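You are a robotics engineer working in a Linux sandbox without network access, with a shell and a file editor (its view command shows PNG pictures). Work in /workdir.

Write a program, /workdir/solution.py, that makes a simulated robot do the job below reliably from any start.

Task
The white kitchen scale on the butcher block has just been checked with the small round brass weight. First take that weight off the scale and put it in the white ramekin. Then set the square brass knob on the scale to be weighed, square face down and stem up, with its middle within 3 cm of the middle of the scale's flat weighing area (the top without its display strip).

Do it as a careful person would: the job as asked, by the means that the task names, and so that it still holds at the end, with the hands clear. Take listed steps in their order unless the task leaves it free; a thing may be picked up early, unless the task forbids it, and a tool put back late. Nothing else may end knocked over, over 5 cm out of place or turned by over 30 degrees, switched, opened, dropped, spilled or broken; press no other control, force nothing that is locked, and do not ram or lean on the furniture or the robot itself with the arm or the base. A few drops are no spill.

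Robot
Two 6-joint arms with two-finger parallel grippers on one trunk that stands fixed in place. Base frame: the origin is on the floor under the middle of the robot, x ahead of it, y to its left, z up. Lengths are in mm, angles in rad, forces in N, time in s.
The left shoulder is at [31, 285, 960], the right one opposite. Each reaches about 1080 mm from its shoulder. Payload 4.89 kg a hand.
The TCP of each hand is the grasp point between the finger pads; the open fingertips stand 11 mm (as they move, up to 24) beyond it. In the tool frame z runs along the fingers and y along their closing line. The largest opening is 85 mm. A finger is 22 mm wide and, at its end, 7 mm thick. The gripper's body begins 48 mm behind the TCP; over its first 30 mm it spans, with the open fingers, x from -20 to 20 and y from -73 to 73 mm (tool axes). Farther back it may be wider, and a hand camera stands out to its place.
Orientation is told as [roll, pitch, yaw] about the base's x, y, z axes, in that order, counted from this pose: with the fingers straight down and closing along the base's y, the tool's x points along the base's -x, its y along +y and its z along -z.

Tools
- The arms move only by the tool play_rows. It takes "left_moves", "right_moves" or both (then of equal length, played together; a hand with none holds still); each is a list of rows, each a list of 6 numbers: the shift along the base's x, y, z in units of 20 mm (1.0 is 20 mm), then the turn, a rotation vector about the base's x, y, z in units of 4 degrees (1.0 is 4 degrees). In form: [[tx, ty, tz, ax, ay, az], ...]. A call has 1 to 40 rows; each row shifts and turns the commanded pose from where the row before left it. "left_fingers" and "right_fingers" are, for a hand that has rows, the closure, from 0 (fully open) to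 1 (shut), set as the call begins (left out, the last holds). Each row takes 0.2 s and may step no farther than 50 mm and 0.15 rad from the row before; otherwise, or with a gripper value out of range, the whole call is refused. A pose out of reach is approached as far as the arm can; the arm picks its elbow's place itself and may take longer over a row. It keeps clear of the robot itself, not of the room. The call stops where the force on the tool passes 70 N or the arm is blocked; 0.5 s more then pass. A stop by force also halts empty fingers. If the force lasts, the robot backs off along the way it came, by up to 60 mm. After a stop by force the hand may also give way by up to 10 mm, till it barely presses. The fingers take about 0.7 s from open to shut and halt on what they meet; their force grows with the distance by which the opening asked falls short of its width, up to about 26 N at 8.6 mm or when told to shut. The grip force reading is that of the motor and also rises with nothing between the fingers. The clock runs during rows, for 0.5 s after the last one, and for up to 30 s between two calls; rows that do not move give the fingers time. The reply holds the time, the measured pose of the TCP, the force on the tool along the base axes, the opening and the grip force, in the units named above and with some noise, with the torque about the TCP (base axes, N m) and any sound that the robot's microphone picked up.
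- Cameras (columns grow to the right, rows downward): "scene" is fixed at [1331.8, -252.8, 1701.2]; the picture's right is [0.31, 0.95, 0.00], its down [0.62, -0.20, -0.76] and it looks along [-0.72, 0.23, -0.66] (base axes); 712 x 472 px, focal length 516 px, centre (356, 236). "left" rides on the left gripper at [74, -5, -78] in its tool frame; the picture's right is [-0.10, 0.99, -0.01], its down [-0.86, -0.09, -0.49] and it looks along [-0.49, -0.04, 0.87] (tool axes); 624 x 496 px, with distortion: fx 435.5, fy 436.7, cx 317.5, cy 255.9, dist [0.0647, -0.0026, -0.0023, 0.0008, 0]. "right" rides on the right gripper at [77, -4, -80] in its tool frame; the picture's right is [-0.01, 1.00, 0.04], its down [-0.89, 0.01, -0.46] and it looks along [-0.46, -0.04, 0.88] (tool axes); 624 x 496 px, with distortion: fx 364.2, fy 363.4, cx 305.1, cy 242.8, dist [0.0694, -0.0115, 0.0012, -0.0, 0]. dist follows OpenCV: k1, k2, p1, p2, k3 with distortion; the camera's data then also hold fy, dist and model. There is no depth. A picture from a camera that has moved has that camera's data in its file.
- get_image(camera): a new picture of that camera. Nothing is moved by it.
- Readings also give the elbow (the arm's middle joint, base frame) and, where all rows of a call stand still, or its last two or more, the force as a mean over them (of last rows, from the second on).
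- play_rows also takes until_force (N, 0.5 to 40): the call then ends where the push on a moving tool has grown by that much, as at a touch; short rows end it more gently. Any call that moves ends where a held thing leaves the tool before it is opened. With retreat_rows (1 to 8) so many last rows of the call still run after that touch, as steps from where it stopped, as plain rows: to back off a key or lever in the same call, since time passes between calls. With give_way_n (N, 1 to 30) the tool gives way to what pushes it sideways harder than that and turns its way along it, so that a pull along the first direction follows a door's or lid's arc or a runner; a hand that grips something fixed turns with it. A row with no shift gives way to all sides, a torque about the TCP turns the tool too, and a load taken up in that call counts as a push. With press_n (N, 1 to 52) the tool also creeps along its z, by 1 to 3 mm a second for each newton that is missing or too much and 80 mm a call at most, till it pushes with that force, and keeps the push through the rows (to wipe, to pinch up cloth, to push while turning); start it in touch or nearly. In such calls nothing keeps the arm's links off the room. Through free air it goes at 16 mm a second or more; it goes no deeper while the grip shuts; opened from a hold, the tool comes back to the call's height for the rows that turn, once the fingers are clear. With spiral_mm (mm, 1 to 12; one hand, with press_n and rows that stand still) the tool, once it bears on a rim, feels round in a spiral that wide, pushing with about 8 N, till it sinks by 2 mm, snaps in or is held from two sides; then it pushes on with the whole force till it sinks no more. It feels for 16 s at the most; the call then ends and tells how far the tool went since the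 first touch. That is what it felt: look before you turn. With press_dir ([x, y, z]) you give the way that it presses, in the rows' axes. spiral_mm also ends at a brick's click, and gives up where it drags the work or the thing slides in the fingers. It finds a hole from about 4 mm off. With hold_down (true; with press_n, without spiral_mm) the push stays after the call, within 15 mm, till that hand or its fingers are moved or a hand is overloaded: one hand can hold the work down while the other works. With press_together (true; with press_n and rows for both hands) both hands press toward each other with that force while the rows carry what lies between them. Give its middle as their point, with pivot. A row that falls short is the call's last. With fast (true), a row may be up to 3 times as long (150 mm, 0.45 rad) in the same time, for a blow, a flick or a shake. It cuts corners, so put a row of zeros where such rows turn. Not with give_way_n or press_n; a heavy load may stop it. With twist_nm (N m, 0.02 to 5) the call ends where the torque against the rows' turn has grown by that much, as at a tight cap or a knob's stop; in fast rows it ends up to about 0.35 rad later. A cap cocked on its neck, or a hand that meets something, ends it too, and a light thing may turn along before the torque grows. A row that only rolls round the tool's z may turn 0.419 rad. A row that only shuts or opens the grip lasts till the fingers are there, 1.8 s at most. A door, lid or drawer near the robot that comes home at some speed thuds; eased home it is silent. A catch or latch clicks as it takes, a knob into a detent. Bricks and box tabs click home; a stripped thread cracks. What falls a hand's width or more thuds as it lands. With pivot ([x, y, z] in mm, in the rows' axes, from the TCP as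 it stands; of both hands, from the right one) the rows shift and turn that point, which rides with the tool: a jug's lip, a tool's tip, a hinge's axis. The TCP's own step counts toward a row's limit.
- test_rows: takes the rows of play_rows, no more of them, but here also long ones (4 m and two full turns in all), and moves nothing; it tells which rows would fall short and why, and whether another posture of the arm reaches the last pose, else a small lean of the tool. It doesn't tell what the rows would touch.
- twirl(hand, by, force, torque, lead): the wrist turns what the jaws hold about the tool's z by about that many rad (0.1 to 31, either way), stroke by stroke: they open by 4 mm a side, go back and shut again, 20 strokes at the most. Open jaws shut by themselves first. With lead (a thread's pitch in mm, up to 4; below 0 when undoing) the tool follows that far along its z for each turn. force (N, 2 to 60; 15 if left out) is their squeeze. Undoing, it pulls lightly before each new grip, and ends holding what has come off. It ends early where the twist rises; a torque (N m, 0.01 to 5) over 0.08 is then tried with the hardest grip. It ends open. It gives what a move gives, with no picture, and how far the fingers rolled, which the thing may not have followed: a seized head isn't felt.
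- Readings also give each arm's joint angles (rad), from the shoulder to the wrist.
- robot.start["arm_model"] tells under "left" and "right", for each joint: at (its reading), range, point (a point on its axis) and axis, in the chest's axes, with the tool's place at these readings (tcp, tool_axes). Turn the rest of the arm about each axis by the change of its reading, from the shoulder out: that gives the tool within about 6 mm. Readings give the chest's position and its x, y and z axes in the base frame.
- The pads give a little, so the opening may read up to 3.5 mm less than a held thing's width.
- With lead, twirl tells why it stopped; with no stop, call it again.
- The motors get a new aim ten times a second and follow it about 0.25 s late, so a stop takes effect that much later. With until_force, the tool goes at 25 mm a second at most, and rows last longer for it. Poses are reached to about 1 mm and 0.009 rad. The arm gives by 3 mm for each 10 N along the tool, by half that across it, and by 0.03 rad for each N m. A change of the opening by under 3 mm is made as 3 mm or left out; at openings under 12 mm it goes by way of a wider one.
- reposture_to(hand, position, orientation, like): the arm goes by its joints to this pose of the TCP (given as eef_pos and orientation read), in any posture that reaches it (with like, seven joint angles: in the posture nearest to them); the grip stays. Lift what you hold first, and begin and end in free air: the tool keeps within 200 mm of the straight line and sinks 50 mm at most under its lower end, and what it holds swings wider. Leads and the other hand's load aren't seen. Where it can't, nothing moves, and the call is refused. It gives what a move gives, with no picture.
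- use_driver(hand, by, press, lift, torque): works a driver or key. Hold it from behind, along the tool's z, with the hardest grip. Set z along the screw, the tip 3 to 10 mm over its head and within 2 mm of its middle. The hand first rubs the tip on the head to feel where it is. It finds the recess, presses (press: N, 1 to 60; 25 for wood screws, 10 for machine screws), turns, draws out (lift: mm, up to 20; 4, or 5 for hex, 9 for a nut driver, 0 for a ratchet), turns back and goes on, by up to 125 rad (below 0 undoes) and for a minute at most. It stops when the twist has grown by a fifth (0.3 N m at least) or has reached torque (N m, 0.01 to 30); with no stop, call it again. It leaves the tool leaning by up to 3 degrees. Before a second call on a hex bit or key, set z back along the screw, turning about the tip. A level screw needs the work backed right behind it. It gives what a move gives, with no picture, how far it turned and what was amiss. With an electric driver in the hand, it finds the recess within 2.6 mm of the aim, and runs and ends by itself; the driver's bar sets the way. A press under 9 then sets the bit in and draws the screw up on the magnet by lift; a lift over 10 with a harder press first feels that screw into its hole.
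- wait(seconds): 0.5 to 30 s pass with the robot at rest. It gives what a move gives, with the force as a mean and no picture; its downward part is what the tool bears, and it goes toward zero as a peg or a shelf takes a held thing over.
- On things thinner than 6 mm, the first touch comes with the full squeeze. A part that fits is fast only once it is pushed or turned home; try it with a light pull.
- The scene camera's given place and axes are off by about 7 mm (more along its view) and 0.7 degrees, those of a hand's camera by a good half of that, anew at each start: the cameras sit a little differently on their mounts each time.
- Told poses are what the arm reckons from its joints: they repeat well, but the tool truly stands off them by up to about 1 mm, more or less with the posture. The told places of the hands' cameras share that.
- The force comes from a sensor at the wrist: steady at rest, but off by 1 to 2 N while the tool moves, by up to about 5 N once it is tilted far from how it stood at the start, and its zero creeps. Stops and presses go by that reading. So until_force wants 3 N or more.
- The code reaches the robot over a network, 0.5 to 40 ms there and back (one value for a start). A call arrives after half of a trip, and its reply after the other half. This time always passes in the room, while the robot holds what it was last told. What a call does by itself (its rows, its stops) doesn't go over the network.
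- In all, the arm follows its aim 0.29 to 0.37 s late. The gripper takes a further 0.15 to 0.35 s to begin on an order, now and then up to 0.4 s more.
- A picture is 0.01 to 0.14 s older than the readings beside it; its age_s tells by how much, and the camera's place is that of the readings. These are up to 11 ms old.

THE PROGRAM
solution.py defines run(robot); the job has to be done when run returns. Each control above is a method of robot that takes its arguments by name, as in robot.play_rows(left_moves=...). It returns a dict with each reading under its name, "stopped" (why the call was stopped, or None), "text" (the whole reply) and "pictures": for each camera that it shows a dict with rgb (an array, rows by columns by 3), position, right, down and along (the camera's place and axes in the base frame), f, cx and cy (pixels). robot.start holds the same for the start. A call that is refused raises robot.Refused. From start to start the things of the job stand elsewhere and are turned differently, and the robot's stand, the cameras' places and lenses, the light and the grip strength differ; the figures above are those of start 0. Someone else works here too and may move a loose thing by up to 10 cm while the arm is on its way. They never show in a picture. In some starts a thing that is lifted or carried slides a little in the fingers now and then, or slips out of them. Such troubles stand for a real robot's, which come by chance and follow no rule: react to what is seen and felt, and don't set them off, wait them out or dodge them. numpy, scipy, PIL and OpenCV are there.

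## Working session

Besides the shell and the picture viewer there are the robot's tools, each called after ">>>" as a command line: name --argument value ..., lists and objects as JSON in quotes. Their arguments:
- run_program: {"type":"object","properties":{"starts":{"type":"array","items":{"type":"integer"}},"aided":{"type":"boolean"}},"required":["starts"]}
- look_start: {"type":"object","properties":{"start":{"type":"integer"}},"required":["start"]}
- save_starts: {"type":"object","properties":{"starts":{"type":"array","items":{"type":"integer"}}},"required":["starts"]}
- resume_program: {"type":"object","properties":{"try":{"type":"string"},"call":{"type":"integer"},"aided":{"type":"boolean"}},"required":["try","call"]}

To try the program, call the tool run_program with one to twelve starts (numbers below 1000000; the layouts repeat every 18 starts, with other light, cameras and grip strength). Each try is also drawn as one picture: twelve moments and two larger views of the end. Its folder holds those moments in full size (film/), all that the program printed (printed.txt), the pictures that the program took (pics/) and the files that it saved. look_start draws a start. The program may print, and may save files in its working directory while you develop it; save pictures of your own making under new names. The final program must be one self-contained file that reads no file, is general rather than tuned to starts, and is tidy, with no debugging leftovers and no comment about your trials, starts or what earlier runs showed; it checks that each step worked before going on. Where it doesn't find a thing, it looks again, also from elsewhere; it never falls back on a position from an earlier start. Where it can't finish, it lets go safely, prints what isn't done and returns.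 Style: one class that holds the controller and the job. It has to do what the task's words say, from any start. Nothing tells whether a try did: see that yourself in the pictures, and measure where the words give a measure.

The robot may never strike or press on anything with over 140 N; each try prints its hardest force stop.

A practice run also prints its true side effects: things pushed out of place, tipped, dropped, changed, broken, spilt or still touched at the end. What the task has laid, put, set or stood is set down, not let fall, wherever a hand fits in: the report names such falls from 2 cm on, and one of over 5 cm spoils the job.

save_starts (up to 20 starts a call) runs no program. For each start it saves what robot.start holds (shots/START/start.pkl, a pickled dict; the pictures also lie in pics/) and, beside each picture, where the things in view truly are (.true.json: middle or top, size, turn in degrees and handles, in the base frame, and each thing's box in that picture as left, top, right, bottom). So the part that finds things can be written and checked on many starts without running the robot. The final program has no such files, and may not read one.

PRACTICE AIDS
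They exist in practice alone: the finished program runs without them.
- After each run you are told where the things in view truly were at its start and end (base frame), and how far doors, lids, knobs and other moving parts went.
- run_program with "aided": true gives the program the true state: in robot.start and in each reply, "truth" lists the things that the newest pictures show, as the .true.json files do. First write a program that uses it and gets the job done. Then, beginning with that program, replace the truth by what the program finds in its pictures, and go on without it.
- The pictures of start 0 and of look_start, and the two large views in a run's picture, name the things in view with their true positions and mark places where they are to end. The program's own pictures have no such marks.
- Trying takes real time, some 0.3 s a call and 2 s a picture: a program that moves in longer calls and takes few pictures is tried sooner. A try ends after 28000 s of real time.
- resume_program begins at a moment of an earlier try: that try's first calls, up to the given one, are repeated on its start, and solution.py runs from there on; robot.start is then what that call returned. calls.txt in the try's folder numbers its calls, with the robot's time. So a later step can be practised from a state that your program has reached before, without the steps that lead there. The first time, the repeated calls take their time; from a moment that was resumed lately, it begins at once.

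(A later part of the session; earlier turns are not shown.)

View /workdir/pics/m.png

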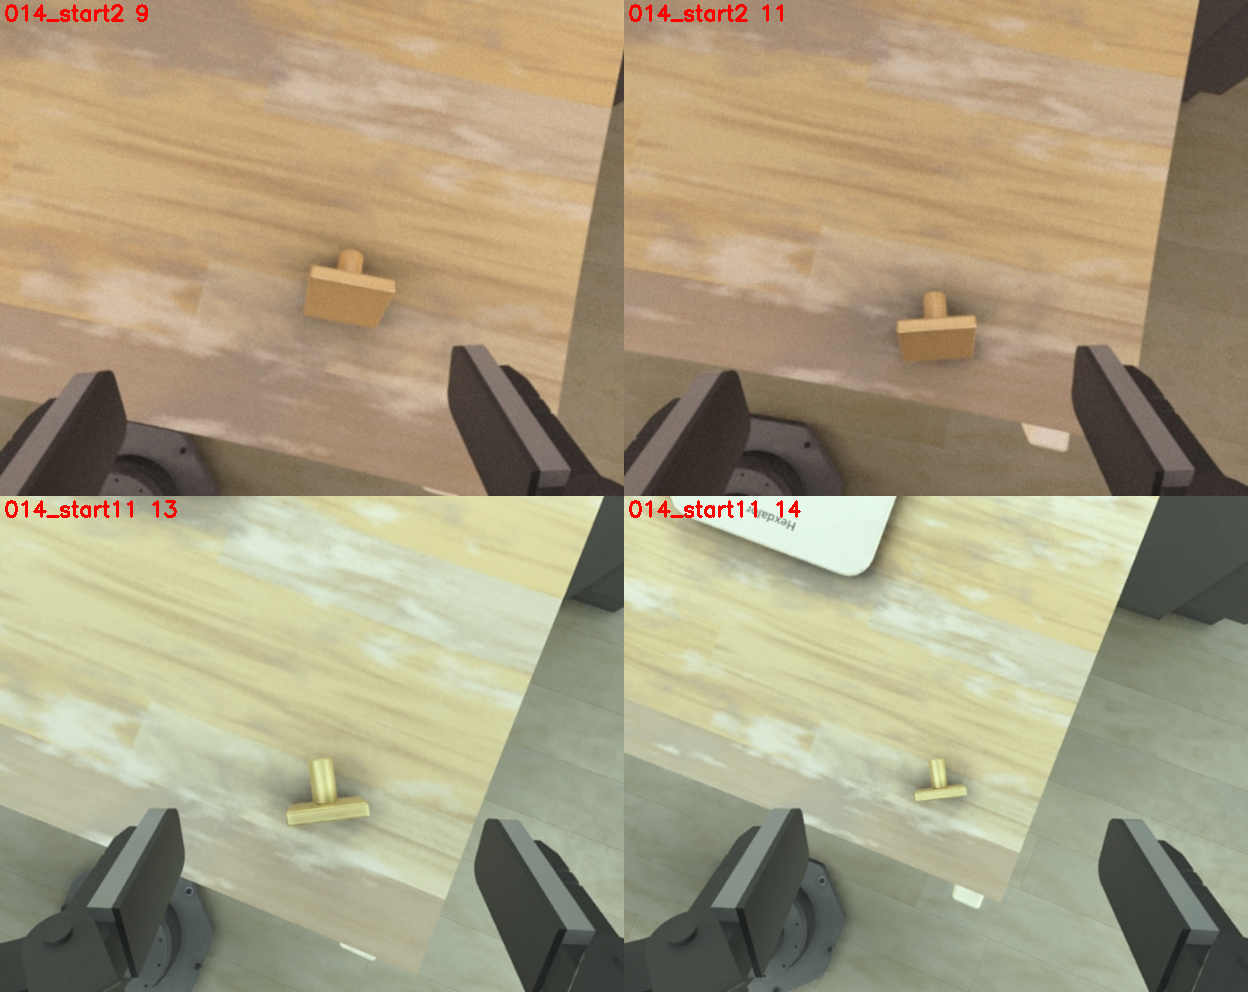

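```bash
cd /workdir && cat -n core.py | sed -n 1,340p
```

```text
     1	"""Put the brass check weight into the ramekin, then stand the brass knob on the kitchen scale.
     2	
     3	Things are found by fitting their outlines to the edges in a picture: roughly with the scene
     4	camera, then exactly with a hand camera that has been trued up on its own fingertips.
     5	Lengths are in mm. A thing's pose is the middle of its foot, its turn about the vertical and
     6	its tilt about its own x and y. A hand's angles are roll, pitch and yaw, as the robot reads them.
     7	"""
     8	import itertools
     9	
    10	import cv2
    11	import numpy as np
    12	from scipy import ndimage
    13	from scipy.spatial.transform import Rotation
    14	
    15	SCALE, BUTTON, RAMEKIN, WEIGHT, KNOB = "scale", "tare button", "ramekin", "weight", "knob"
    16	
    17	# Outlines are rounded rectangles. edge, top and floor: the heights of the outline, of the whole
    18	# and of what it carries; grain and turns: the steps of the search; view: how far to look from;
    19	# pale: from what part of its size outward it is light; sure: the likeness that counts as seen.
    20	SHAPES = {
    21	    SCALE: dict(half=(84.6, 109.4), corner=20.0, edge=18.0, top=18.0, floor=18.0,
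    22	                grain=4.0, turns=range(0, 180, 3), view=320.0, pale=0.2, sure=0.7),
    23	    RAMEKIN: dict(half=(44.8, 44.8), corner=44.8, edge=40.5, top=41.0, floor=7.0,
    24	                  grain=2.5, turns=[0], view=270.0, pale=0.8, sure=0.6),
    25	    WEIGHT: dict(half=(16.6, 16.6), corner=16.6, edge=8.0, top=11.0,
    26	                 grain=1.3, turns=[0], view=220.0, pale=0.85, sure=0.5),
    27	    KNOB: dict(half=(18.7, 18.7), corner=1.0, edge=6.0, top=29.0,
    28	               grain=1.3, turns=range(0, 90, 6), view=220.0, pale=0.7, sure=0.62),
    29	    BUTTON: dict(half=(10.0, 10.0), corner=10.0, top=3.0),
    30	}
    31	STEM_RADIUS = 5.7
    32	PAN_ON_SCALE = np.array([0.0, 18.0, 18.0])
    33	BUTTON_ON_SCALE = np.array([55.0, -86.0, 18.0])
    34	
    35	# The tilt and the foot's height of a thing that leans on the scale's edge, and of the knob
    36	# when it lies on the edge of its plate and the tip of its stem.
    37	LEANING_TILT, LEANING_RISE = 0.5, 11.0
    38	TOPPLED_TILT, TOPPLED_RISE = 2.09, 19.5
    39	
    40	# width: of the gripped part; gape and release: the opening before and after the hold;
    41	# tips: the fingertips' height over the thing's foot; headroom: kept free under it on the way;
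    42	# leans: how far the fingers may lean from the vertical, in degrees.
    43	GRIPS = {
    44	    WEIGHT: dict(width=34.0, gape=50.0, release=40.0, tips=1.0, headroom=11.0,
    45	                 leans=range(0, 51, 5), target=RAMEKIN),
    46	    KNOB: dict(width=12.0, gape=30.0, release=32.0, tips=12.0, headroom=19.0,
    47	               leans=range(0, 66, 5), target=SCALE),
    48	}
    49	
    50	SIDES = {"left": 1, "right": -1}
    51	UP = np.array([0.0, 0.0, 1.0])
    52	FINGERS_DOWN = np.diag([-1.0, 1.0, -1.0])
    53	FULL_OPENING = 85.0
    54	ARM_LENGTH, WRIST_OFFSET, WRIST_LINK, HAND_LENGTH = 817.0, 134.0, 100.0, 242.0
    55	HAND_UNDERSIDE = np.array([[-42, y, -z] for y in (-30, 0, 30) for z in range(70, 200, 20)])
    56	PARKED = np.array([330.0, 0.0, 310.0])
    57	HOVER_HEIGHT = 84.0
    58	
    59	# A hand's yaw from its arm's bearing, in degrees, either way round. These turn the camera
    60	# outward, so that it is on top when the fingers lean out to reach far.
    61	SWINGS = {1: range(170, 79, -15), -1: range(-145, -79, 15)}
    62	
    63	# The space before the robot that is searched.
    64	WORK_MIDDLE, WORK_HALF = np.array([820.0, 0.0, 1030.0]), np.array([430.0, 900.0])
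    65	PLACE_TOLERANCE = 15.0
    66	ATTEMPTS = 20
    67	
    68	
    69	class WeighingJob:
    70	    def __init__(self, robot):
    71	        self.robot = robot
    72	        self.state = robot.start
    73	        self.hand = "left"
    74	        self.way = 1
    75	        self.held = None
    76	        self.hang = 0.0
    77	        self.poses = {}
    78	        self.overview = None
    79	        self.failed_yaws = []
    80	        self.camera_shifts = dict.fromkeys(SIDES, np.zeros(3))
    81	        self.pad_contrasts = dict.fromkeys(SIDES, 0.25)
    82	        self.mounts = {}
    83	        for hand in SIDES:
    84	            tcp, axes = self.tool(hand)
    85	            pic = robot.start["pictures"][hand]
    86	            self.mounts[hand] = ((pic["position"] - tcp) @ axes, pic["along"] @ axes)
    87	
    88	    # ---- Readings ----
    89	
    90	    def tool(self, hand):
    91	        return (np.array(self.state[hand + "_eef_pos"]),
    92	                self.hand_axes(self.state[hand + "_orientation"]))
    93	
    94	    def opening(self, hand):
    95	        return self.state[hand + "_opening"]
    96	
    97	    def here(self):
    98	        """The working hand's place and angles, its yaw counted within the wrist's range."""
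    99	        tcp = self.tool(self.hand)[0]
   100	        angles = np.array(self.state[self.hand + "_orientation"])
   101	        middle = self.stance(self.hand, tcp, 0, (SWINGS[1][0] + SWINGS[-1][0]) / 2)[2]
   102	        angles[2] = middle + (angles[2] - middle + np.pi) % (2 * np.pi) - np.pi
   103	        return tcp, angles
   104	
   105	    def holding(self):
   106	        if self.held and abs(self.opening(self.hand) - GRIPS[self.held]["width"]) > 5:
   107	            self.held = None
   108	        return self.held is not None
   109	
   110	    # ---- Geometry ----
   111	
   112	    @staticmethod
   113	    def spin(yaw):
   114	        c, s = np.cos(yaw), np.sin(yaw)
   115	        return np.array([[c, -s, 0.0], [s, c, 0.0], [0.0, 0.0, 1.0]])
   116	
   117	    @staticmethod
   118	    def apart(a, b):
   119	        return np.linalg.norm(a[:2] - b[:2])
   120	
   121	    @staticmethod
   122	    def hand_axes(angles):
   123	        return Rotation.from_euler("xyz", angles).as_matrix() @ FINGERS_DOWN
   124	
   125	    def frame(self, pose):
   126	        return self.spin(pose[3]) @ Rotation.from_rotvec([pose[4], pose[5], 0.0]).as_matrix()
   127	
   128	    def placed(self, pose, points):
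   129	        return points @ self.frame(pose).T + pose[:3]
   130	
   131	    def outside(self, name, pose, points):
   132	        """How far points lie outside a thing's outline, seen from above."""
   133	        shape = SHAPES[name]
   134	        local = ((points[..., :3] - pose[:3]) @ self.spin(pose[3]))[..., :2]
   135	        over = np.abs(local) - shape["half"] + shape["corner"]
   136	        return (np.linalg.norm(np.maximum(over, 0), axis=-1) + np.minimum(over.max(-1), 0)
   137	                - shape["corner"])
   138	
   139	    @staticmethod
   140	    def outline(name, step):
   141	        """Points round a thing's outline and their outward normals, in its own frame."""
   142	        shape = SHAPES[name]
   143	        radius = shape["corner"]
   144	        hubs = np.array([[1, 1], [-1, 1], [-1, -1], [1, -1]]) * np.subtract(shape["half"], radius)
   145	        points, normals = [], []
   146	        for i, hub in enumerate(hubs):
   147	            side = hub - hubs[i - 1]
   148	            straight, bend = ((np.arange(n) + 0.5) / max(n, 1) for n in
   149	                              (int(np.linalg.norm(side) / step), int(radius * np.pi / 2 / step)))
   150	            angles = np.pi / 2 * (i + np.r_[0 * straight, bend])
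   151	            normals.append(np.c_[np.cos(angles), np.sin(angles)])
   152	            points.append(hub - np.outer(np.r_[1 - straight, 0 * bend], side) + radius * normals[-1])
   153	        return (np.insert(np.vstack(points), 2, shape["edge"], axis=1),
   154	                np.insert(np.vstack(normals), 2, 0.0, axis=1))
   155	
   156	    def edges(self, name, pose, eye):
   157	        """The edges that a thing shows to a camera: points and tangents in its own frame."""
   158	        shape = SHAPES[name]
   159	        points, normals = self.outline(name, shape["half"][0] / 12)
   160	        tangents = np.cross(UP, normals)
   161	        if name == KNOB:
   162	            eye = (eye - pose[:3]) @ self.frame(pose)
   163	            if eye[2] < 0:
   164	                return points * [1, 1, 0], tangents
   165	            around = np.arctan2(eye[1], eye[0]) + np.linspace(0.5, 1.5, 13) * np.pi
   166	            far_side = np.c_[np.cos(around), np.sin(around), 0 * around]
   167	            count = int(16 * np.hypot(*eye[:2]) / np.linalg.norm(eye))
   168	            rise = np.outer(np.linspace(shape["edge"] + 1, shape["top"] - 1, count), UP)
   169	            rim = far_side * STEM_RADIUS
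   170	            points = np.vstack([points, rim + shape["top"] * UP, rim[0] + rise, rim[-1] + rise])
   171	            tangents = np.vstack([tangents, np.cross(UP, far_side), np.tile(UP, (2 * count, 1))])
   172	        return points, tangents
   173	
   174	    @staticmethod
   175	    def fingertip(opening):
   176	        """How far the fingertips stand beyond the TCP: they swing forward as they shut."""
   177	        return np.sqrt(57.5 ** 2 - (opening / 2 - 5.7) ** 2) - 33.0
   178	
   179	    def finger_hull(self, opening):
   180	        """The corners of cross-sections of each finger, from its tip back, in tool axes."""
   181	        depths = np.arange(0.0, 71.0, 5.0)
   182	        thickness = np.interp(depths, [0, 5, 15, 38, 50], [8, 8, 14, 15, 35])
   183	        breadth = np.interp(depths, [0, 35, 40], [11, 11, 19])
   184	        return np.array([[[[x, side * (opening / 2 + y), self.fingertip(opening) - depth]
   185	                           for x in (-b, 0, b) for y in (0, t)]
   186	                          for depth, t, b in zip(depths, thickness, breadth)] for side in (1, -1)])
   187	
   188	    def finger_edges(self, opening):
   189	        """The pads' edges in tool axes, all run through with the brighter side on one hand."""
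   190	        tip, x = self.fingertip(opening) - 1.7, 9.6
   191	        face, seam, back = opening / 2 + np.array([-0.55, 2.55, 7.7])
   192	        lines = [((9, face, tip), (-6, face, tip), 10),
   193	                 ((-x, face, tip - 5), (-x, face, tip - 30), 12),
   194	                 ((x, seam, tip - 30), (x, seam, tip - 3), 10),
   195	                 ((x, back, tip - 14), (x, back, tip - 30), 6),
   196	                 ((x, back - 1, tip), (x, face + 0.5, tip), 8),
   197	                 ((x, back - 0.7, tip - 34.8), (x, seam + 0.7, tip - 34.8), 4)]
   198	        points = np.vstack([np.linspace(a, b, n) for a, b, n in lines])
   199	        tangents = np.vstack([np.tile(np.sign(np.subtract(b, a)), (n, 1)) for a, b, n in lines])
   200	        mirror = np.array([1, -1, 1])
   201	        return np.vstack([points, points * mirror]), np.vstack([tangents, -tangents * mirror])
   202	
   203	    # ---- Pictures ----
   204	
   205	    @staticmethod
   206	    def project(pic, points):
   207	        offset = points - pic["position"]
   208	        depth = np.maximum(offset @ pic["along"], 1.0)
   209	        u, v = (np.clip(offset @ pic[axis] / depth, -1.5, 1.5) for axis in ("right", "down"))
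   210	        k1, k2, p1, p2, k3 = pic.get("dist", np.zeros(5))
   211	        r2 = u * u + v * v
   212	        bulge = 1 + r2 * (k1 + r2 * (k2 + r2 * k3))
   213	        x = u * bulge + 2 * p1 * u * v + p2 * (r2 + 2 * u * u)
   214	        y = v * bulge + p1 * (r2 + 2 * v * v) + 2 * p2 * u * v
   215	        return np.stack([pic["cx"] + pic["f"] * x, pic["cy"] + pic.get("fy", pic["f"]) * y], -1)
   216	
   217	    @staticmethod
   218	    def sample(image, pixels):
   219	        grid = pixels.astype(np.float32).reshape(len(pixels), -1, 2)
   220	        values = cv2.remap(image, grid, None, cv2.INTER_LINEAR, borderMode=cv2.BORDER_REPLICATE)
   221	        return values.reshape(pixels.shape[:-1] + image.shape[2:])
   222	
   223	    def visible(self, pic, pixels):
   224	        return self.sample(pic["clear"], pixels) > 0.5
   225	
   226	    def picture(self, camera):
   227	        """A new picture, with a mask of what the fingers leave clear."""
   228	        pic = dict(self.robot.get_image(camera=camera)["pictures"][camera])
   229	        pic["smooth"] = cv2.GaussianBlur(pic["rgb"].astype(np.float32), (0, 0), 0.8)
   230	        pic["bright"] = np.percentile(pic["smooth"].max(2), 80)
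   231	        pic["clear"] = np.pad(np.ones(np.subtract(pic["rgb"].shape[:2], 10), np.float32), 5)
   232	        if camera in SIDES:
   233	            tcp, axes = self.tool(camera)
   234	            if self.opening(camera) > FULL_OPENING - 5:
   235	                self.true_up(camera, pic)
   236	            pic["position"] = pic["position"] + axes @ self.camera_shifts[camera]
   237	            for finger in self.project(pic, self.finger_hull(self.opening(camera)) @ axes.T + tcp):
   238	                for sections in zip(finger, finger[1:]):
   239	                    hull = cv2.convexHull(np.vstack(sections).astype(np.int32))
   240	                    cv2.fillConvexPoly(pic["clear"], hull, 0)
   241	                    cv2.polylines(pic["clear"], [hull], True, 0, 16)
   242	        return pic
   243	
   244	    def project_edges(self, pic, points, tangents):
   245	        pixels = self.project(pic, points)
   246	        along = self.project(pic, points + tangents) - pixels
   247	        along /= np.linalg.norm(along, axis=1, keepdims=True) + 1e-9
   248	        return pixels, along, along[:, ::-1] * [-1, 1]
   249	
   250	    def trace(self, pic, points, tangents, span):
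   251	        """Seek the picture's edge within span pixels of each model edge point.
   252	
   253	        Gives the points' pixels, the way across the edge, the distance to the edge that was
   254	        found, and its quality from 0 to 1: strong, and running as the model's does.
   255	        """
   256	        pixels, along, across = self.project_edges(pic, points, tangents)
   257	        steps = np.arange(-span - 1, span + 1.1, 0.25)
   258	        lines = pixels[:, None] + steps[:, None] * across[:, None]
   259	        strips = [self.sample(pic["smooth"], lines + k * along[:, None]) for k in (-1.5, 0, 1.5)]
   260	        profile = np.mean(strips, 0)
   261	        slope = np.linalg.norm(profile[:, 6:] - profile[:, :-6], axis=2) / 1.5
   262	        slope = slope[:, 1:-1] * (slope[:, 1:-1] >= np.maximum(slope[:, :-2], slope[:, 2:]))
   263	        slant = np.linalg.norm(strips[2] - strips[0], axis=2)[:, 4:-4]
   264	        quality = slope ** 2 / (slope ** 2 + slant ** 2 + 12)
   265	        steps = steps[4:-4]
   266	        best = np.argmax(slope * np.exp(-0.7 * (steps / span) ** 2), 1)
   267	        quality = quality[np.arange(len(best)), best] * self.visible(pic, pixels)
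   268	        return pixels, across, steps[best], quality
   269	
   270	    def align(self, pic, points, tangents, motions, span):
   271	        """How much of each motion brings model edges onto the picture's."""
   272	        pixels, across, miss, quality = self.trace(pic, points, tangents, span)
   273	        trust = quality / (1 + (3 * miss / span) ** 2)
   274	        effect = np.array([np.sum((self.project(pic, points + motion) - pixels) * across, 1)
   275	                           for motion in motions])
   276	        return np.linalg.solve(effect * trust @ effect.T + 0.02 * np.eye(len(motions)),
   277	                               effect @ (trust * miss))
   278	
   279	    def true_up(self, hand, pic):
   280	        """Find how the camera really sits on the hand, from where it sees the finger pads."""
   281	        tcp, axes = self.tool(hand)
   282	        points, tangents = self.finger_edges(self.opening(hand))
   283	        points, tangents = points @ axes.T + tcp, tangents @ axes.T
   284	        across = 3 * self.project_edges(pic, points, tangents)[2]
   285	        shifts = np.array(list(itertools.product(np.arange(-18.0, 18.1, 1.5), repeat=3)))
   286	        pixels = self.project(pic, points + (shifts @ axes.T)[:, None])
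   287	        light = cv2.GaussianBlur(np.log(pic["smooth"].mean(2) + 10), (0, 0), 1.5)
   288	        contrast = np.tanh(3 * (self.sample(light, pixels + across)
   289	                                - self.sample(light, pixels - across))).mean(1)
   290	        if contrast.max() > self.pad_contrasts[hand]:
   291	            shift = shifts[np.argmax(contrast)]
   292	            for span in (6, 5, 4, 3, 2.5, 2.5):
   293	                shift = shift + self.align(pic, points + axes @ shift, tangents, axes.T, span)
   294	            self.camera_shifts[hand], self.pad_contrasts[hand] = -shift, contrast.max()
   295	
   296	    def candidates(self, pic, name, middle, half):
   297	        """Poses in a level region where the picture's edges run most like the thing's outline."""
   298	        shape = SHAPES[name]
   299	        grain, level = shape["grain"], middle[2]
   300	        xs, ys = (np.arange(a, b, grain) for a, b in zip(middle[:2] - half, middle[:2] + half))
   301	        grid = np.stack(np.meshgrid(xs, ys, [level + shape["edge"]]), -1)[:, :, 0]
   302	        pixels = self.project(pic, grid)
   303	        clear = self.visible(pic, pixels)
   304	        if not clear.any():
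   305	            return []
   306	        zoom = pic["f"] / np.linalg.norm(grid.mean((0, 1)) - pic["position"])
   307	        flat = self.sample(cv2.GaussianBlur(pic["smooth"], (0, 0), zoom * grain / 2), pixels)
   308	        gradient = (cv2.Scharr(flat, -1, 1, 0) + 1j * cv2.Scharr(flat, -1, 0, 1)) / 32
   309	        power = np.sum(np.abs(gradient) ** 2, 2)
   310	        # Squaring doubles a gradient's angle, so an edge counts alike whichever side is darker.
   311	        field = np.sum(gradient ** 2, 2) * clear / (power + 2 * np.median(power[clear]) + 1)
   312	        points, normals = self.outline(name, grain / 2)
   313	        radius = int(np.hypot(*shape["half"]) / grain) + 2
   314	        turns = np.radians(shape["turns"])
   315	        scores = []
   316	        for yaw in turns:
   317	            cells = np.rint(points @ self.spin(yaw).T / grain).astype(int) + radius
   318	            kernel = np.zeros((2 * radius + 1,) * 2, np.complex64)
   319	            np.add.at(kernel, (cells[:, 1], cells[:, 0]),
   320	                      (normals @ self.spin(yaw).T @ [1, 1j, 0]) ** 2 / len(cells))
   321	            scores.append(sum(cv2.filter2D(part(field).astype(np.float32), -1, part(kernel).copy(),
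   322	                                           borderType=cv2.BORDER_CONSTANT)
   323	                              for part in (np.real, np.imag)))
   324	        best, turn = np.max(scores, 0), np.argmax(scores, 0)
   325	        peaks = np.argwhere((best == ndimage.maximum_filter(best, 9)) & (best > 0.15))
   326	        peaks = sorted(map(tuple, peaks), key=lambda peak: -best[peak])[:4 + best.size // 50000]
   327	        return [np.array([xs[j], ys[i], level, turns[turn[i, j]], 0.0, 0.0]) for i, j in peaks]
   328	
   329	    def fit(self, pic, name, pose, height=False, tilt=False):
   330	        """Refine a pose on the picture's edges; its height and tilt only where asked."""
   331	        shape = SHAPES[name]
   332	        units = np.array([1, 1, height, 0.01 * (len(shape["turns"]) > 1), 0.02 * tilt, 0.02 * tilt])
   333	        zoom = pic["f"] / np.linalg.norm(pose[:3] - pic["position"])
   334	        for span in [3, 3, 2] * tilt + [2, 1.5, 1, 1, 0.7]:
   335	            points, tangents = self.edges(name, pose, pic["position"])
   336	            points = self.placed(pose, points)
   337	            pivots = self.spin(pose[3]).T[[2, 0, 1]]
   338	            motions = [*np.eye(3), *(np.cross(pivot, points - pose[:3]) for pivot in pivots)]
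   339	            pose = pose + units * self.align(pic, points, tangents @ self.frame(pose).T,
   340	                                             [m * unit for m, unit in zip(motions, units)],
```

```bash
cd /workdir && cat -n core.py | sed -n 340,700p; cat dev_tail.py; cat ed.py; cat brief.sh
```

```text
   340	                                             [m * unit for m, unit in zip(motions, units)],
   341	                                             max(2.0, span * zoom * shape["grain"]))
   342	        return pose
   343	
   344	    def likeness(self, pic, name, pose, hidden=0.2):
   345	        """From 0 to 1, how well the picture shows a thing at a pose.
   346	
   347	        Its edges have to be there, and it may not be dark. Edges out of sight count as hidden.
   348	        """
   349	        points, tangents = self.edges(name, pose, pic["position"])
   350	        zoom = pic["f"] / np.linalg.norm(pose[:3] - pic["position"])
   351	        pixels, _, _, quality = self.trace(pic, self.placed(pose, points),
   352	                                           tangents @ self.frame(pose).T,
   353	                                           max(1.25, 0.8 * zoom * SHAPES[name]["grain"]))
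   354	        seen = self.visible(pic, pixels)
   355	        if not seen.any():
   356	            return hidden
   357	        inside = np.vstack([points[seen] * [part, part, 1]
   358	                            for part in np.linspace(SHAPES[name]["pale"], 0.9, 4)])
   359	        light = np.percentile(self.lightness(pic, self.placed(pose, inside)), 30)
   360	        return np.where(seen, quality * min(1.0, light / 0.55) ** 2, hidden).mean()
   361	
   362	    def lightness(self, pic, points):
   363	        """How light the picture is at points, against its lighter parts; middling where hidden."""
   364	        pixels = self.project(pic, points)
   365	        light = self.sample(pic["smooth"], pixels).max(1) / pic["bright"]
   366	        return np.where(self.visible(pic, pixels), light, 0.65)
   367	
   368	    # ---- Finding things ----
   369	
   370	    def block(self):
   371	        return self.poses[SCALE][2]
   372	
   373	    def floor(self, holder):
   374	        return np.r_[self.poses[holder][:2], self.block() + SHAPES[holder]["floor"]]
   375	
   376	    def pan(self):
   377	        """The pose of a thing that stands in the middle of the weighing area."""
   378	        return np.r_[self.placed(self.poses[SCALE], PAN_ON_SCALE), 0, 0, 0]
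   379	
   380	    def regions(self, pic, name, middle, half):
   381	        """The level regions in which to search: at several heights until the block's is known."""
   382	        if SCALE not in self.poses:
   383	            spread = 0.14 * (pic["position"][2] - middle[2])
   384	            return [(middle[:3] + rise * UP, half) for rise in np.linspace(-spread, spread, 7)]
   385	        regions = [(np.r_[middle[:2], self.block()], half)]
   386	        if name in GRIPS:
   387	            regions += [(self.floor(holder), np.hypot(*SHAPES[holder]["half"]))
   388	                        for holder in (SCALE, RAMEKIN)]
   389	        return regions
   390	
   391	    def matches(self, pic, name, middle, half):
   392	        return [self.fit(pic, name, pose, height=SCALE not in self.poses)
   393	                for region in self.regions(pic, name, middle, half)
   394	                for pose in self.candidates(pic, name, *region)]
   395	
   396	    def stands(self, pose):
   397	        """Whether a brass thing can stand so: on the scale, in the ramekin or beside both."""
   398	        for holder in (SCALE, RAMEKIN):
   399	            gap = self.outside(holder, self.poses[holder], pose)
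   400	            if gap < 9:
   401	                return gap < 2 and np.isclose(pose[2], self.floor(holder)[2])
   402	        return np.isclose(pose[2], self.block())
   403	
   404	    def raised(self, pic, pose, rise):
   405	        """The point at a height over the block that shows where a pose's foot does."""
   406	        ray = pose[:3] - pic["position"]
   407	        return pose[:3] + ray * (self.block() + rise - pose[2]) / ray[2]
   408	
   409	    def leaning(self, pic, name, poses):
   410	        """Fit again those poses that lie by the scale's edge, as if the thing leaned on it."""
   411	        for pose in poses:
   412	            gap = self.outside(SCALE, self.poses[SCALE], pose)
   413	            if -5 < gap < 30:
   414	                outward = self.outside(SCALE, self.poses[SCALE], pose[:3] + np.eye(3)) - gap
   415	                tilt = LEANING_TILT * np.cross(UP, outward) @ self.spin(pose[3])
   416	                pose = np.r_[self.raised(pic, pose, LEANING_RISE), pose[3], tilt[:2]]
   417	                pose = self.fit(pic, name, self.fit(pic, name, pose), tilt=True)
   418	                if 0.25 < np.hypot(*pose[4:]) < 0.9:
   419	                    yield pose
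   420	
   421	    def toppled(self, pic, poses):
   422	        """Fit again poses of the knob as if it lay fallen over, showing its square face."""
   423	        for pose, quarter, shift in itertools.product(poses, range(4), (-9, -3, 3, 9)):
   424	            yaw = pose[3] + quarter * np.pi / 2
   425	            foot = self.raised(pic, pose, TOPPLED_RISE) + shift * self.spin(yaw)[:, 0]
   426	            pose = np.r_[foot, yaw, 0.0, TOPPLED_TILT]
   427	            ray = foot - pic["position"]
   428	            if (ray @ self.frame(pose)[:, 2] > 0.17 * np.linalg.norm(ray)
   429	                    and self.outside(SCALE, self.poses[SCALE], pose) > 9):
   430	                yield self.fit(pic, KNOB, pose)
   431	
   432	    def oriented(self, pic, poses):
   433	        """Turn poses of the scale so that its dark tare button fits; drop those where it can't."""
   434	        ring = BUTTON_ON_SCALE + [self.spin(angle) @ [7.5, 0, 0] for angle in np.arange(0, 6.2, 0.25)]
   435	        for pose in poses:
   436	            ways = (pose, pose + [0, 0, 0, np.pi, 0, 0])
   437	            lights = [self.lightness(pic, self.placed(way, ring)).mean() for way in ways]
   438	            if min(lights) < 0.7:
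   439	                yield ways[np.argmin(lights)]
   440	
   441	    def best(self, pic, name, poses, near):
   442	        """The pose that a picture bears out, if any; level ones and the expected are favoured."""
   443	        def score(pose):
   444	            return (self.likeness(pic, name, pose) + 0.08 * (self.apart(pose, near) < 5)
   445	                    - 0.05 * pose[4:].any())
   446	
   447	        pose = max(poses, key=score, default=None)
   448	        return pose if pose is not None and score(pose) > SHAPES[name]["sure"] else None
   449	
   450	    def spot(self, pic, name, near, from_above=False):
   451	        """The pose at which a hand picture shows a thing round about an expected one, or None."""
   452	        poses = self.matches(pic, name, near, pic["position"][2] - near[2])
   453	        if name == SCALE:
   454	            poses = self.oriented(pic, [self.fit(pic, name, pose, height=True) for pose in poses])
   455	        if name not in GRIPS:
   456	            return self.best(pic, name, poses, near)
   457	        upright = [*filter(self.stands, poses), *self.leaning(pic, name, [near, *poses])]
   458	        found = self.best(pic, name, upright, near)
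   459	        if found is None and name == KNOB and from_above:
   460	            close = [pose for pose in poses if self.apart(pose, near) < 100]
   461	            found = self.best(pic, name, self.toppled(pic, close), near)
   462	        return found
   463	
   464	    def hints(self, name):
   465	        """The few places where the scene camera's picture looks most like a thing."""
   466	        poses = self.matches(self.overview, name, WORK_MIDDLE, WORK_HALF)
   467	        places = []
   468	        for pose in sorted(poses, key=lambda pose: -self.likeness(self.overview, name, pose)):
   469	            if all(self.apart(pose, place) > 80 for place in places):
   470	                places.append(pose)
   471	        return places[:3]
   472	
   473	    def viewpoints(self, name):
   474	        """Points to look at for a thing and distances to look from, the likeliest first."""
   475	        view = SHAPES[name]["view"]
   476	        if name in self.poses:
   477	            yield self.poses[name], view
   478	            yield self.poses[name], view + 110
   479	        else:
   480	            yield from ((place, view) for place in self.hints(name))
   481	        self.survey()
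   482	        yield from ((place, view + 50) for place in self.hints(name))
   483	        origin = self.poses.get(name, self.poses.get(SCALE, WORK_MIDDLE))
   484	        grid = [np.r_[WORK_MIDDLE[:2] + WORK_HALF * (x, y), origin[2], 0, 0, 0]
   485	                for x in (-0.4, 0.3) for y in np.linspace(-0.8, 0.8, 7)]
   486	        for point in sorted(grid, key=lambda point: self.apart(point, origin)):
   487	            yield point, view + 90
   488	
   489	    def locate(self, name):
   490	        """Find a thing in the middle of a hand picture, note its pose and give that picture."""
   491	        for point, distance in self.viewpoints(name):
   492	            for _ in range(3):
   493	                pic = self.look(point, distance)
   494	                pose = self.spot(pic, name, point, from_above=True)
   495	                if pose is None:
   496	                    break
   497	                if self.apart(pose, point) < 60:
   498	                    self.poses[name] = pose
   499	                    return pic
   500	                point, distance = pose, SHAPES[name]["view"]
   501	        raise RuntimeError(f"the {name} can't be found")
   502	
   503	    def track(self, pic, name, near):
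   504	        """Note a thing's pose anew if a hand picture shows it; tell whether it does."""
   505	        pose = self.spot(pic, name, near)
   506	        if pose is not None:
   507	            self.poses[name] = pose
   508	        return pose is not None
   509	
   510	    # ---- Reach and grips ----
   511	
   512	    def root(self, hand):
   513	        start = self.robot.start
   514	        return start["chest position"] + np.dot(start["arm_model"][hand]["point"][0],
   515	                                                start["chest axes"])
   516	
   517	    def stance(self, hand, point, lean, swing):
   518	        """The angles of a hand at a point, from its lean and its swing in degrees."""
   519	        offset = point[:3] - self.root(hand)
   520	        bearing = np.arctan2(offset[1], offset[0])
   521	        return np.array([0.0, np.radians(lean), bearing + SIDES[hand] * np.radians(swing)])
   522	
   523	    def slack(self, hand, tcp, angles):
   524	        """What the arm has to spare at a pose, of its length and of room by the parked hand."""
   525	        along = self.hand_axes(angles)[:, 2]
   526	        wrist = tcp - HAND_LENGTH * along
   527	        idle = next(self.root(other) + PARKED for other in SIDES if other != hand)
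   528	        room = self.apart(wrist, idle) - 280
   529	        wrist = wrist - self.root(hand)
   530	        heading = (np.arctan2(wrist[1], wrist[0])
   531	                   + SIDES[hand] * np.arcsin(min(1.0, WRIST_OFFSET / np.hypot(*wrist[:2]))))
   532	        normal = self.spin(heading)[:, 1]
   533	        link = np.cross(along, normal)
   534	        stretch = wrist - normal * (wrist @ normal) - WRIST_LINK * link / np.linalg.norm(link)
   535	        return min(room, ARM_LENGTH - np.linalg.norm(stretch) - 6)
   536	
   537	    def tips_at(self, point, angles, opening):
   538	        """Where the TCP is while the fingertips reach down to a point, with the pads over it."""
   539	        behind = self.spin(angles[2])[:, 0] * 11 * (1 - angles[1] / np.radians(45))
   540	        return point + behind + self.hand_axes(angles) @ [11, 0, -self.fingertip(opening)]
   541	
   542	    def grip_point(self, name, pose, angles):
   543	        """Where the TCP is while it holds a thing at a pose."""
   544	        grip = GRIPS[name]
   545	        aside = self.frame(pose)[:, 2] * [1, 1, 0] * (grip["tips"] + 6)
   546	        return self.tips_at(pose[:3] + aside + grip["tips"] * UP, angles, grip["width"])
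   547	
   548	    def hover(self, tcp, angles):
   549	        """The point up and back from a low one at which the fingers clear all on the block."""
   550	        along = self.hand_axes(angles)[:, 2]
   551	        rise = max(0.0, self.block() + HOVER_HEIGHT - tcp[2])
   552	        return tcp + rise * (0.3 * UP + 0.7 * along / along[2])
   553	
   554	    def goal(self, name, angles=(0.0, 0.0, 0.0)):
   555	        """Where a thing is to stand. In the ramekin, room is left behind for leaning fingers."""
   556	        if name == KNOB:
   557	            return self.pan()
   558	        ahead = -self.spin(angles[2])[:, 0] * min(13.0, 12 * np.tan(angles[1]))
   559	        return np.r_[self.floor(RAMEKIN) + ahead, 0, 0, 0]
   560	
   561	    def crowding(self, name, tcp, angles):
   562	        """How far the gripping hand comes into a margin round the things near by."""
   563	        scale = self.poses[SCALE]
   564	        button = np.r_[self.placed(scale, BUTTON_ON_SCALE), scale[3:]]
   565	        fingers = [self.finger_hull(GRIPS[name][key]).reshape(-1, 3) for key in ("gape", "width")]
   566	        points = np.vstack([*fingers, HAND_UNDERSIDE]) @ self.hand_axes(angles).T + tcp
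   567	        total = 0.0
   568	        for other, pose in {**self.poses, BUTTON: button}.items():
   569	            if other != name and self.outside(other, pose, self.poses[name]) > 0:
   570	                depth = np.minimum(7 - self.outside(other, pose, points),
   571	                                   pose[2] + SHAPES[other]["top"] + 6 - points[..., 2])
   572	                total += max(0.0, depth.max()) * (4 if other == BUTTON else 1)
   573	        return total
   574	
   575	    def plan(self, name):
   576	        """Choose the hand, lean and swing that take a thing most freely and reach its goal."""
   577	        options = []
   578	        for hand, way, lean in itertools.product(SIDES, SWINGS, GRIPS[name]["leans"]):
   579	            end = self.stance(hand, self.goal(name), lean, SWINGS[way][0])
   580	            drop = self.grip_point(name, self.goal(name, end), end)
   581	            if self.slack(hand, drop + 45 * UP, end) < 0:
   582	                continue
   583	            for swing in SWINGS[way]:
   584	                angles = self.stance(hand, self.poses[name], lean, swing)
   585	                tcp = self.grip_point(name, self.poses[name], angles)
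   586	                if self.slack(hand, tcp + 45 * UP, angles) < 0:
   587	                    continue
   588	                repeats = sum(np.cos(angles[2] - yaw) ** 8 for yaw in self.failed_yaws)
   589	                cost = (lean + 0.15 * abs(swing - SWINGS[way][0]) + 15 * repeats
   590	                        + 12 * (hand != self.hand) + 25 * (way != self.way)
   591	                        + 3 * self.crowding(name, tcp, angles) ** 2)
   592	                options.append((cost, hand, way, lean, swing))
   593	        if not options:
   594	            raise RuntimeError(f"the {name} is out of reach")
   595	        return min(options)[1:]
   596	
   597	    # ---- Motion ----
   598	
   599	    def move(self, tcp, angles, step=35.0, opening=None, **options):
   600	        """Move the working hand straight to a pose; tell whether it was stopped on the way."""
   601	        start, facing = self.here()
   602	        count = 1 + int(min(38, max(np.linalg.norm(tcp - start) / step,
   603	                                    np.linalg.norm(angles - facing) / 0.12)))
   604	        path = Rotation.from_euler("xyz", np.linspace(facing, angles, count + 1))
   605	        turns = (path[1:] * path[:-1].inv()).as_rotvec(degrees=True) / 4
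   606	        shifts = np.tile((tcp - start) / count / 20, (count, 1))
   607	        options[self.hand + "_moves"] = np.c_[shifts, turns].tolist() + [[0.0] * 6]
   608	        if opening is not None:
   609	            options[self.hand + "_fingers"] = 1 - opening / FULL_OPENING
   610	            options[self.hand + "_moves"] += [[0.0] * 6] * max(0, 4 - count)
   611	        self.state = self.robot.play_rows(**options)
   612	        return self.state["stopped"] is not None
   613	
   614	    def park(self):
   615	        point = self.root(self.hand) + PARKED
   616	        angles = self.stance(self.hand, point, 0, SWINGS[self.way][0])
   617	        tcp, facing = self.here()
   618	        if np.linalg.norm(angles - facing) > np.pi:
   619	            self.move(point, (angles + facing * UP) / 2, step=45)
   620	        if np.linalg.norm(point - tcp) > 10 or np.linalg.norm(angles - facing) > 0.1:
   621	            self.move(point, angles, step=45)
   622	
   623	    def use(self, hand, way):
   624	        """Change hands, or turn the wrist the other way round, in the free air by the trunk."""
   625	        if (hand, way) != (self.hand, self.way):
   626	            self.park()
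   627	            self.hand, self.way = hand, way
   628	            self.park()
   629	
   630	    def survey(self):
   631	        self.park()
   632	        self.overview = self.picture("scene")
   633	
   634	    def look(self, point, distance):
   635	        """Take a hand picture of a point, from as straight above as an arm can."""
   636	        options = []
   637	        for hand, lean in itertools.product(SIDES, range(30, 66, 5)):
   638	            angles = self.stance(hand, point, lean, SWINGS[self.way][0])
   639	            place, along = self.mounts[hand]
   640	            tcp = point[:3] - self.hand_axes(angles) @ (place + distance * along)
   641	            cost = (lean + 8 * (hand != self.hand) + np.linalg.norm(tcp - self.root(hand)) / 20
   642	                    - 20 * min(0.0, self.slack(hand, tcp, angles)))
   643	            options.append((cost, hand, tcp, angles))
   644	        _, hand, tcp, angles = min(options, key=lambda option: option[0])
   645	        self.use(hand, self.way)
   646	        self.move(tcp, angles, opening=FULL_OPENING)
   647	        return self.picture(hand)
   648	
   649	    def feel_down(self, tcp, angles, beyond):
   650	        """Go down by feel to a point or a little beyond; give the height of a touch over it."""
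   651	        for _ in range(2):
   652	            above = self.here()[0][2] - tcp[2]
   653	            touched = ((above > 15 and self.move(tcp + 12 * UP, angles, step=5, until_force=4))
   654	                       or self.move(tcp - beyond * UP, angles, step=1.5, until_force=3))
   655	            above = self.here()[0][2] - tcp[2]
   656	            if above < 8:
   657	                break
   658	        return above if touched else None
   659	
   660	    def withdraw(self, opening=None):
   661	        """Let go of what is held, and rise clear of everything on the block."""
   662	        tcp, angles = self.here()
   663	        if self.holding():
   664	            opening, self.held = GRIPS[self.held]["release"], None
   665	        if opening is not None:
   666	            self.move(tcp, angles, opening=opening)
   667	        self.move(self.hover(tcp, angles), angles, step=12)
   668	
   669	    # ---- The job ----
   670	
   671	    def approach(self, name):
   672	        """Hover before a thing until it shows where it was expected; give the hand's angles."""
   673	        for _ in range(6):
   674	            aim = self.poses[name]
   675	            hand, way, lean, swing = self.plan(name)
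   676	            self.use(hand, way)
   677	            angles = self.stance(hand, aim, lean, swing)
   678	            self.move(self.hover(self.grip_point(name, aim, angles), angles), angles,
   679	                      opening=FULL_OPENING)
   680	            if not self.track(self.picture(hand), name, aim):
   681	                self.locate(name)
   682	            elif np.linalg.norm((self.poses[name] - aim)[:3]) < 5:
   683	                return angles
   684	        return None
   685	
   686	    def pick(self, name):
   687	        """Take hold of a thing; tell whether it is between the fingers."""
   688	        grip = GRIPS[name]
   689	        angles = self.approach(name)
   690	        if angles is None:
   691	            return False
   692	        aim = self.poses[name]
   693	        tcp = self.grip_point(name, aim, angles)
   694	        self.move(self.hover(tcp, angles), angles, opening=grip["gape"])
   695	        touch = self.feel_down(tcp, angles, max(0.0, 9 - grip["tips"]))
   696	        if touch is not None:
   697	            growth = self.fingertip(grip["width"]) - self.fingertip(grip["gape"])
   698	            self.move(self.here()[0] + (growth * np.cos(angles[1]) + 1.3) * UP, angles)
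   699	        self.track(self.picture(self.hand), name, aim)
   700	        if self.apart(self.poses[name], aim) > 6:


import pickle as _pk
class _Spy:
    def __init__(s, robot):
        s.r = robot; s.start = robot.start; s.Refused = robot.Refused; s.log = []; s.state = robot.start; s.f = open('dev.txt', 'w'); s.tag = ''
    def say(s, *a): print(*a, file=s.f, flush=True)
    def get_image(s, camera):
        r = s.r.get_image(camera=camera); r['tag'] = 'dev'; r['state'] = {k: v for k, v in s.state.items() if k != 'pictures'}
        s.say('PIC', len(s.log), camera); s.log.append(r); return r
    def play_rows(s, **k):
        t = s.state = s.r.play_rows(**k); h = 'left' if 'left_moves' in k else 'right'
        s.say('   ', t['clock'], h, t[h + '_eef_pos'], t[h + '_orientation'], 'F', t[h + '_contact_force'], 'o', t[h + '_opening'], 'q', t[h + '_joint angles'][3], t[h + '_joint angles'][6], (t['stopped'] or '')[:120], [l for l in t['text'].split('\n') if 'sound' in l or 'heard' in l] or '')
        return t
class _Dev(WeighingJob):
    def spot(s, pic, name, near, **k):
        p = super().spot(pic, name, near, **k); s.robot.log[-1].setdefault('spots', []).append((name, near, dict(s.poses), p))
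        s.robot.say('SPOT', name, None if p is None else f'{s.likeness(pic, name, p):.2f} {np.round(p, 2).tolist()}'); return p
    def plan(s, name):
        p = super().plan(name); s.robot.say('PLAN', name, p); return p
    def feel_down(s, *a):
        p = super().feel_down(*a); s.robot.say('TOUCH', s.held, p if p is None else round(p, 1)); return p
    def pick(s, name):
        p = super().pick(name); s.robot.say('PICK', name, p); return p
    def move(s, tcp, angles, *a, **k):
        p = super().move(tcp, angles, *a, **k); e = np.linalg.norm(s.here()[0] - tcp), np.linalg.norm(s.here()[1] - angles)
        if not p and (e[0] > 3.5 or e[1] > .03): s.robot.say('SHORT', np.round(e, 2))
        return p
def run(robot):
    spy = _Spy(robot)
    try: _Dev(spy).run()
    finally: _pk.dump((robot.start, spy.log), open('log.pkl', 'wb'))
def rep(a,b,f='core.py'):
    s=open(f).read();assert s.count(a)==1,(s.count(a),a);open(f,'w').write(s.replace(a,b))
def method(name,new,f='core.py'):
    import re
    s=open(f).read();i=s.index(f'    def {name}(');m=re.search(r'\n\n(    def |    @|    # ----|\ndef )',s[i:]);open(f,'w').write(s[:i]+new.rstrip('\n')+s[i+m.start():])
for d in "$@"; do echo "== $d"; grep "^[A-Z]\|left the tool\|blocked\|passed\|heard" $d/dev.txt | grep -v "TOUCH None None" | sed -E 's/^PIC ([0-9]+) (.).*/#\1\2/; s/.*left the tool.*/SLIP/; s/SPOT (...)[a-z]* ([0-9.]+) \[([0-9]+)[.0-9]*, (-?[0-9]+)[.0-9]*, ([0-9]+)[.0-9]*, [-0-9.]*, (.*)\]/\1 \2(\3,\4,\5 \6)/; s/ 0.0, 0.0//; s/SPOT (...)[a-z]* None/\1 -/; s/PLAN [a-z]* //; s/TOUCH [A-Za-z]* /T/; s/PICK [a-z]* /PICK/' | tr -d "'" | tr '\n' ' '; echo; done
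```

```bash
cd /workdir && cat -n core.py | sed -n 686,900p
```

```text
   686	    def pick(self, name):
   687	        """Take hold of a thing; tell whether it is between the fingers."""
   688	        grip = GRIPS[name]
   689	        angles = self.approach(name)
   690	        if angles is None:
   691	            return False
   692	        aim = self.poses[name]
   693	        tcp = self.grip_point(name, aim, angles)
   694	        self.move(self.hover(tcp, angles), angles, opening=grip["gape"])
   695	        touch = self.feel_down(tcp, angles, max(0.0, 9 - grip["tips"]))
   696	        if touch is not None:
   697	            growth = self.fingertip(grip["width"]) - self.fingertip(grip["gape"])
   698	            self.move(self.here()[0] + (growth * np.cos(angles[1]) + 1.3) * UP, angles)
   699	        self.track(self.picture(self.hand), name, aim)
   700	        if self.apart(self.poses[name], aim) > 6:
   701	            self.withdraw()
   702	            return False
   703	        if touch is None or touch < SHAPES[name]["top"] - grip["tips"] - 7:
   704	            self.move(self.here()[0], angles, opening=0.0)
   705	            self.held, self.hang = name, self.here()[0][2] - aim[2]
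   706	        if not self.holding():
   707	            self.failed_yaws.append(angles[2])
   708	            self.withdraw(grip["gape"])
   709	        return self.holding()
   710	
   711	    def carry(self, tcp, angles):
   712	        """Lift the held thing no higher than needed and take it over a point; tell if it held."""
   713	        if not self.holding():
   714	            return False
   715	        start, facing = self.here()
   716	        gap = self.outside(RAMEKIN, self.poses[RAMEKIN], np.linspace(start, tcp)).min()
   717	        hurdle = SHAPES[RAMEKIN if gap < 45 else SCALE]["top"]
   718	        level = self.block() + hurdle + GRIPS[self.held]["headroom"] + self.hang
   719	        if not self.move(np.r_[start[:2], level], facing, step=10):
   720	            self.move(np.r_[tcp[:2], level], angles, step=20)
   721	        return self.holding()
   722	
   723	    def set_down(self, name):
   724	        """Carry the held thing to its goal, which may move, and down; tell whether it stands."""
   725	        target = GRIPS[name]["target"]
   726	        lean = np.degrees(self.here()[1][1])
   727	        for _ in range(4):
   728	            angles = self.stance(self.hand, self.goal(name), lean, SWINGS[self.way][0])
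   729	            goal = self.goal(name, angles)
   730	            tcp = np.r_[self.grip_point(name, goal, angles)[:2], goal[2] + self.hang]
   731	            if not self.carry(tcp, angles):
   732	                break
   733	            pic = self.picture(self.hand)
   734	            if self.likeness(pic, target, self.poses[target], hidden=0.55) > 0.5:
   735	                touch = self.feel_down(tcp, angles, 8)
   736	                return touch is not None and -4.5 < touch < 14
   737	            if not self.track(pic, target, self.poses[target]):
   738	                break
   739	        return False
   740	
   741	    def deliver(self, name):
   742	        """Set the held thing down at its goal, or else put it back, and let go of it."""
   743	        start, facing = self.here()
   744	        if not self.set_down(name) and self.carry(start, facing):
   745	            self.feel_down(start, facing, 8)
   746	        self.poses[name] = np.r_[self.here()[0][:2], self.poses[name][2:]]
   747	        if not self.holding():
   748	            print(f"The {name} slipped from the fingers.")
   749	        self.withdraw()
   750	
   751	    def stand_up(self):
   752	        """Tip the toppled knob back onto its face, by a nudge at the top edge of its plate."""
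   753	        pose = self.poses[KNOB]
   754	        hand, way, lean, swing = self.plan(KNOB)
   755	        self.use(hand, way)
   756	        angles = self.stance(hand, pose, min(lean + 10, 60), swing)
   757	        start, end = (self.tips_at(np.r_[pose[:2], self.block()] + self.spin(pose[3]) @ point, angles, 0.0)
   758	                      for point in ([45, 0, 27], [-35, 0, 37]))
   759	        self.move(self.hover(start, angles), angles, opening=0.0)
   760	        if self.feel_down(start, angles, 0) is None:
   761	            self.move(end, angles, step=5, until_force=5)
   762	        self.withdraw()
   763	
   764	    def in_place(self, name):
   765	        pose = self.poses[name]
   766	        distance = self.apart(pose, self.goal(name))
   767	        if name == WEIGHT:
   768	            return distance < SHAPES[RAMEKIN]["half"][0] - SHAPES[WEIGHT]["half"][0]
   769	        return distance < PLACE_TOLERANCE and not pose[4:].any()
   770	
   771	    def transfer(self, name):
   772	        """Bring a thing to its goal, trying again until a picture shows it there."""
   773	        self.failed_yaws = []
   774	        for _ in range(ATTEMPTS):
   775	            if not self.track(self.locate(GRIPS[name]["target"]), name, self.goal(name)):
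   776	                self.locate(name)
   777	            if self.in_place(name):
   778	                return
   779	            if self.poses[name][5] == TOPPLED_TILT:
   780	                self.stand_up()
   781	            elif self.pick(name):
   782	                self.deliver(name)
   783	        raise RuntimeError(f"the {name} didn't come to its place in {ATTEMPTS} attempts")
   784	
   785	    def let_go(self):
   786	        """Set down whatever is still held, right where the hand is, and rise."""
   787	        tcp, angles = self.here()
   788	        if self.holding():
   789	            self.feel_down(np.r_[tcp[:2], self.block() + self.hang], angles, 8)
   790	        if SCALE in self.poses:
   791	            self.withdraw()
   792	
   793	    def run(self):
   794	        undone = {WEIGHT, KNOB}
   795	        try:
   796	            self.use("right", self.way)
   797	            self.survey()
   798	            self.locate(SCALE)
   799	            self.poses[WEIGHT] = self.pan()
   800	            # The weight comes up again at the end, to confirm that it has stayed in the ramekin.
   801	            for name in (WEIGHT, KNOB, WEIGHT):
   802	                undone.add(name)
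   803	                self.transfer(name)
   804	                undone.remove(name)
   805	            print("Done: the weight is in the ramekin and the knob stands on the scale.")
   806	        except (RuntimeError, self.robot.Refused) as trouble:
   807	            for name in undone:
   808	                print(f"Not done: bringing the {name} to the {GRIPS[name]['target']} ({trouble}).")
   809	            self.let_go()
   810	        self.park()
   811	
   812	
   813	def run(robot):
   814	    WeighingJob(robot).run()
```

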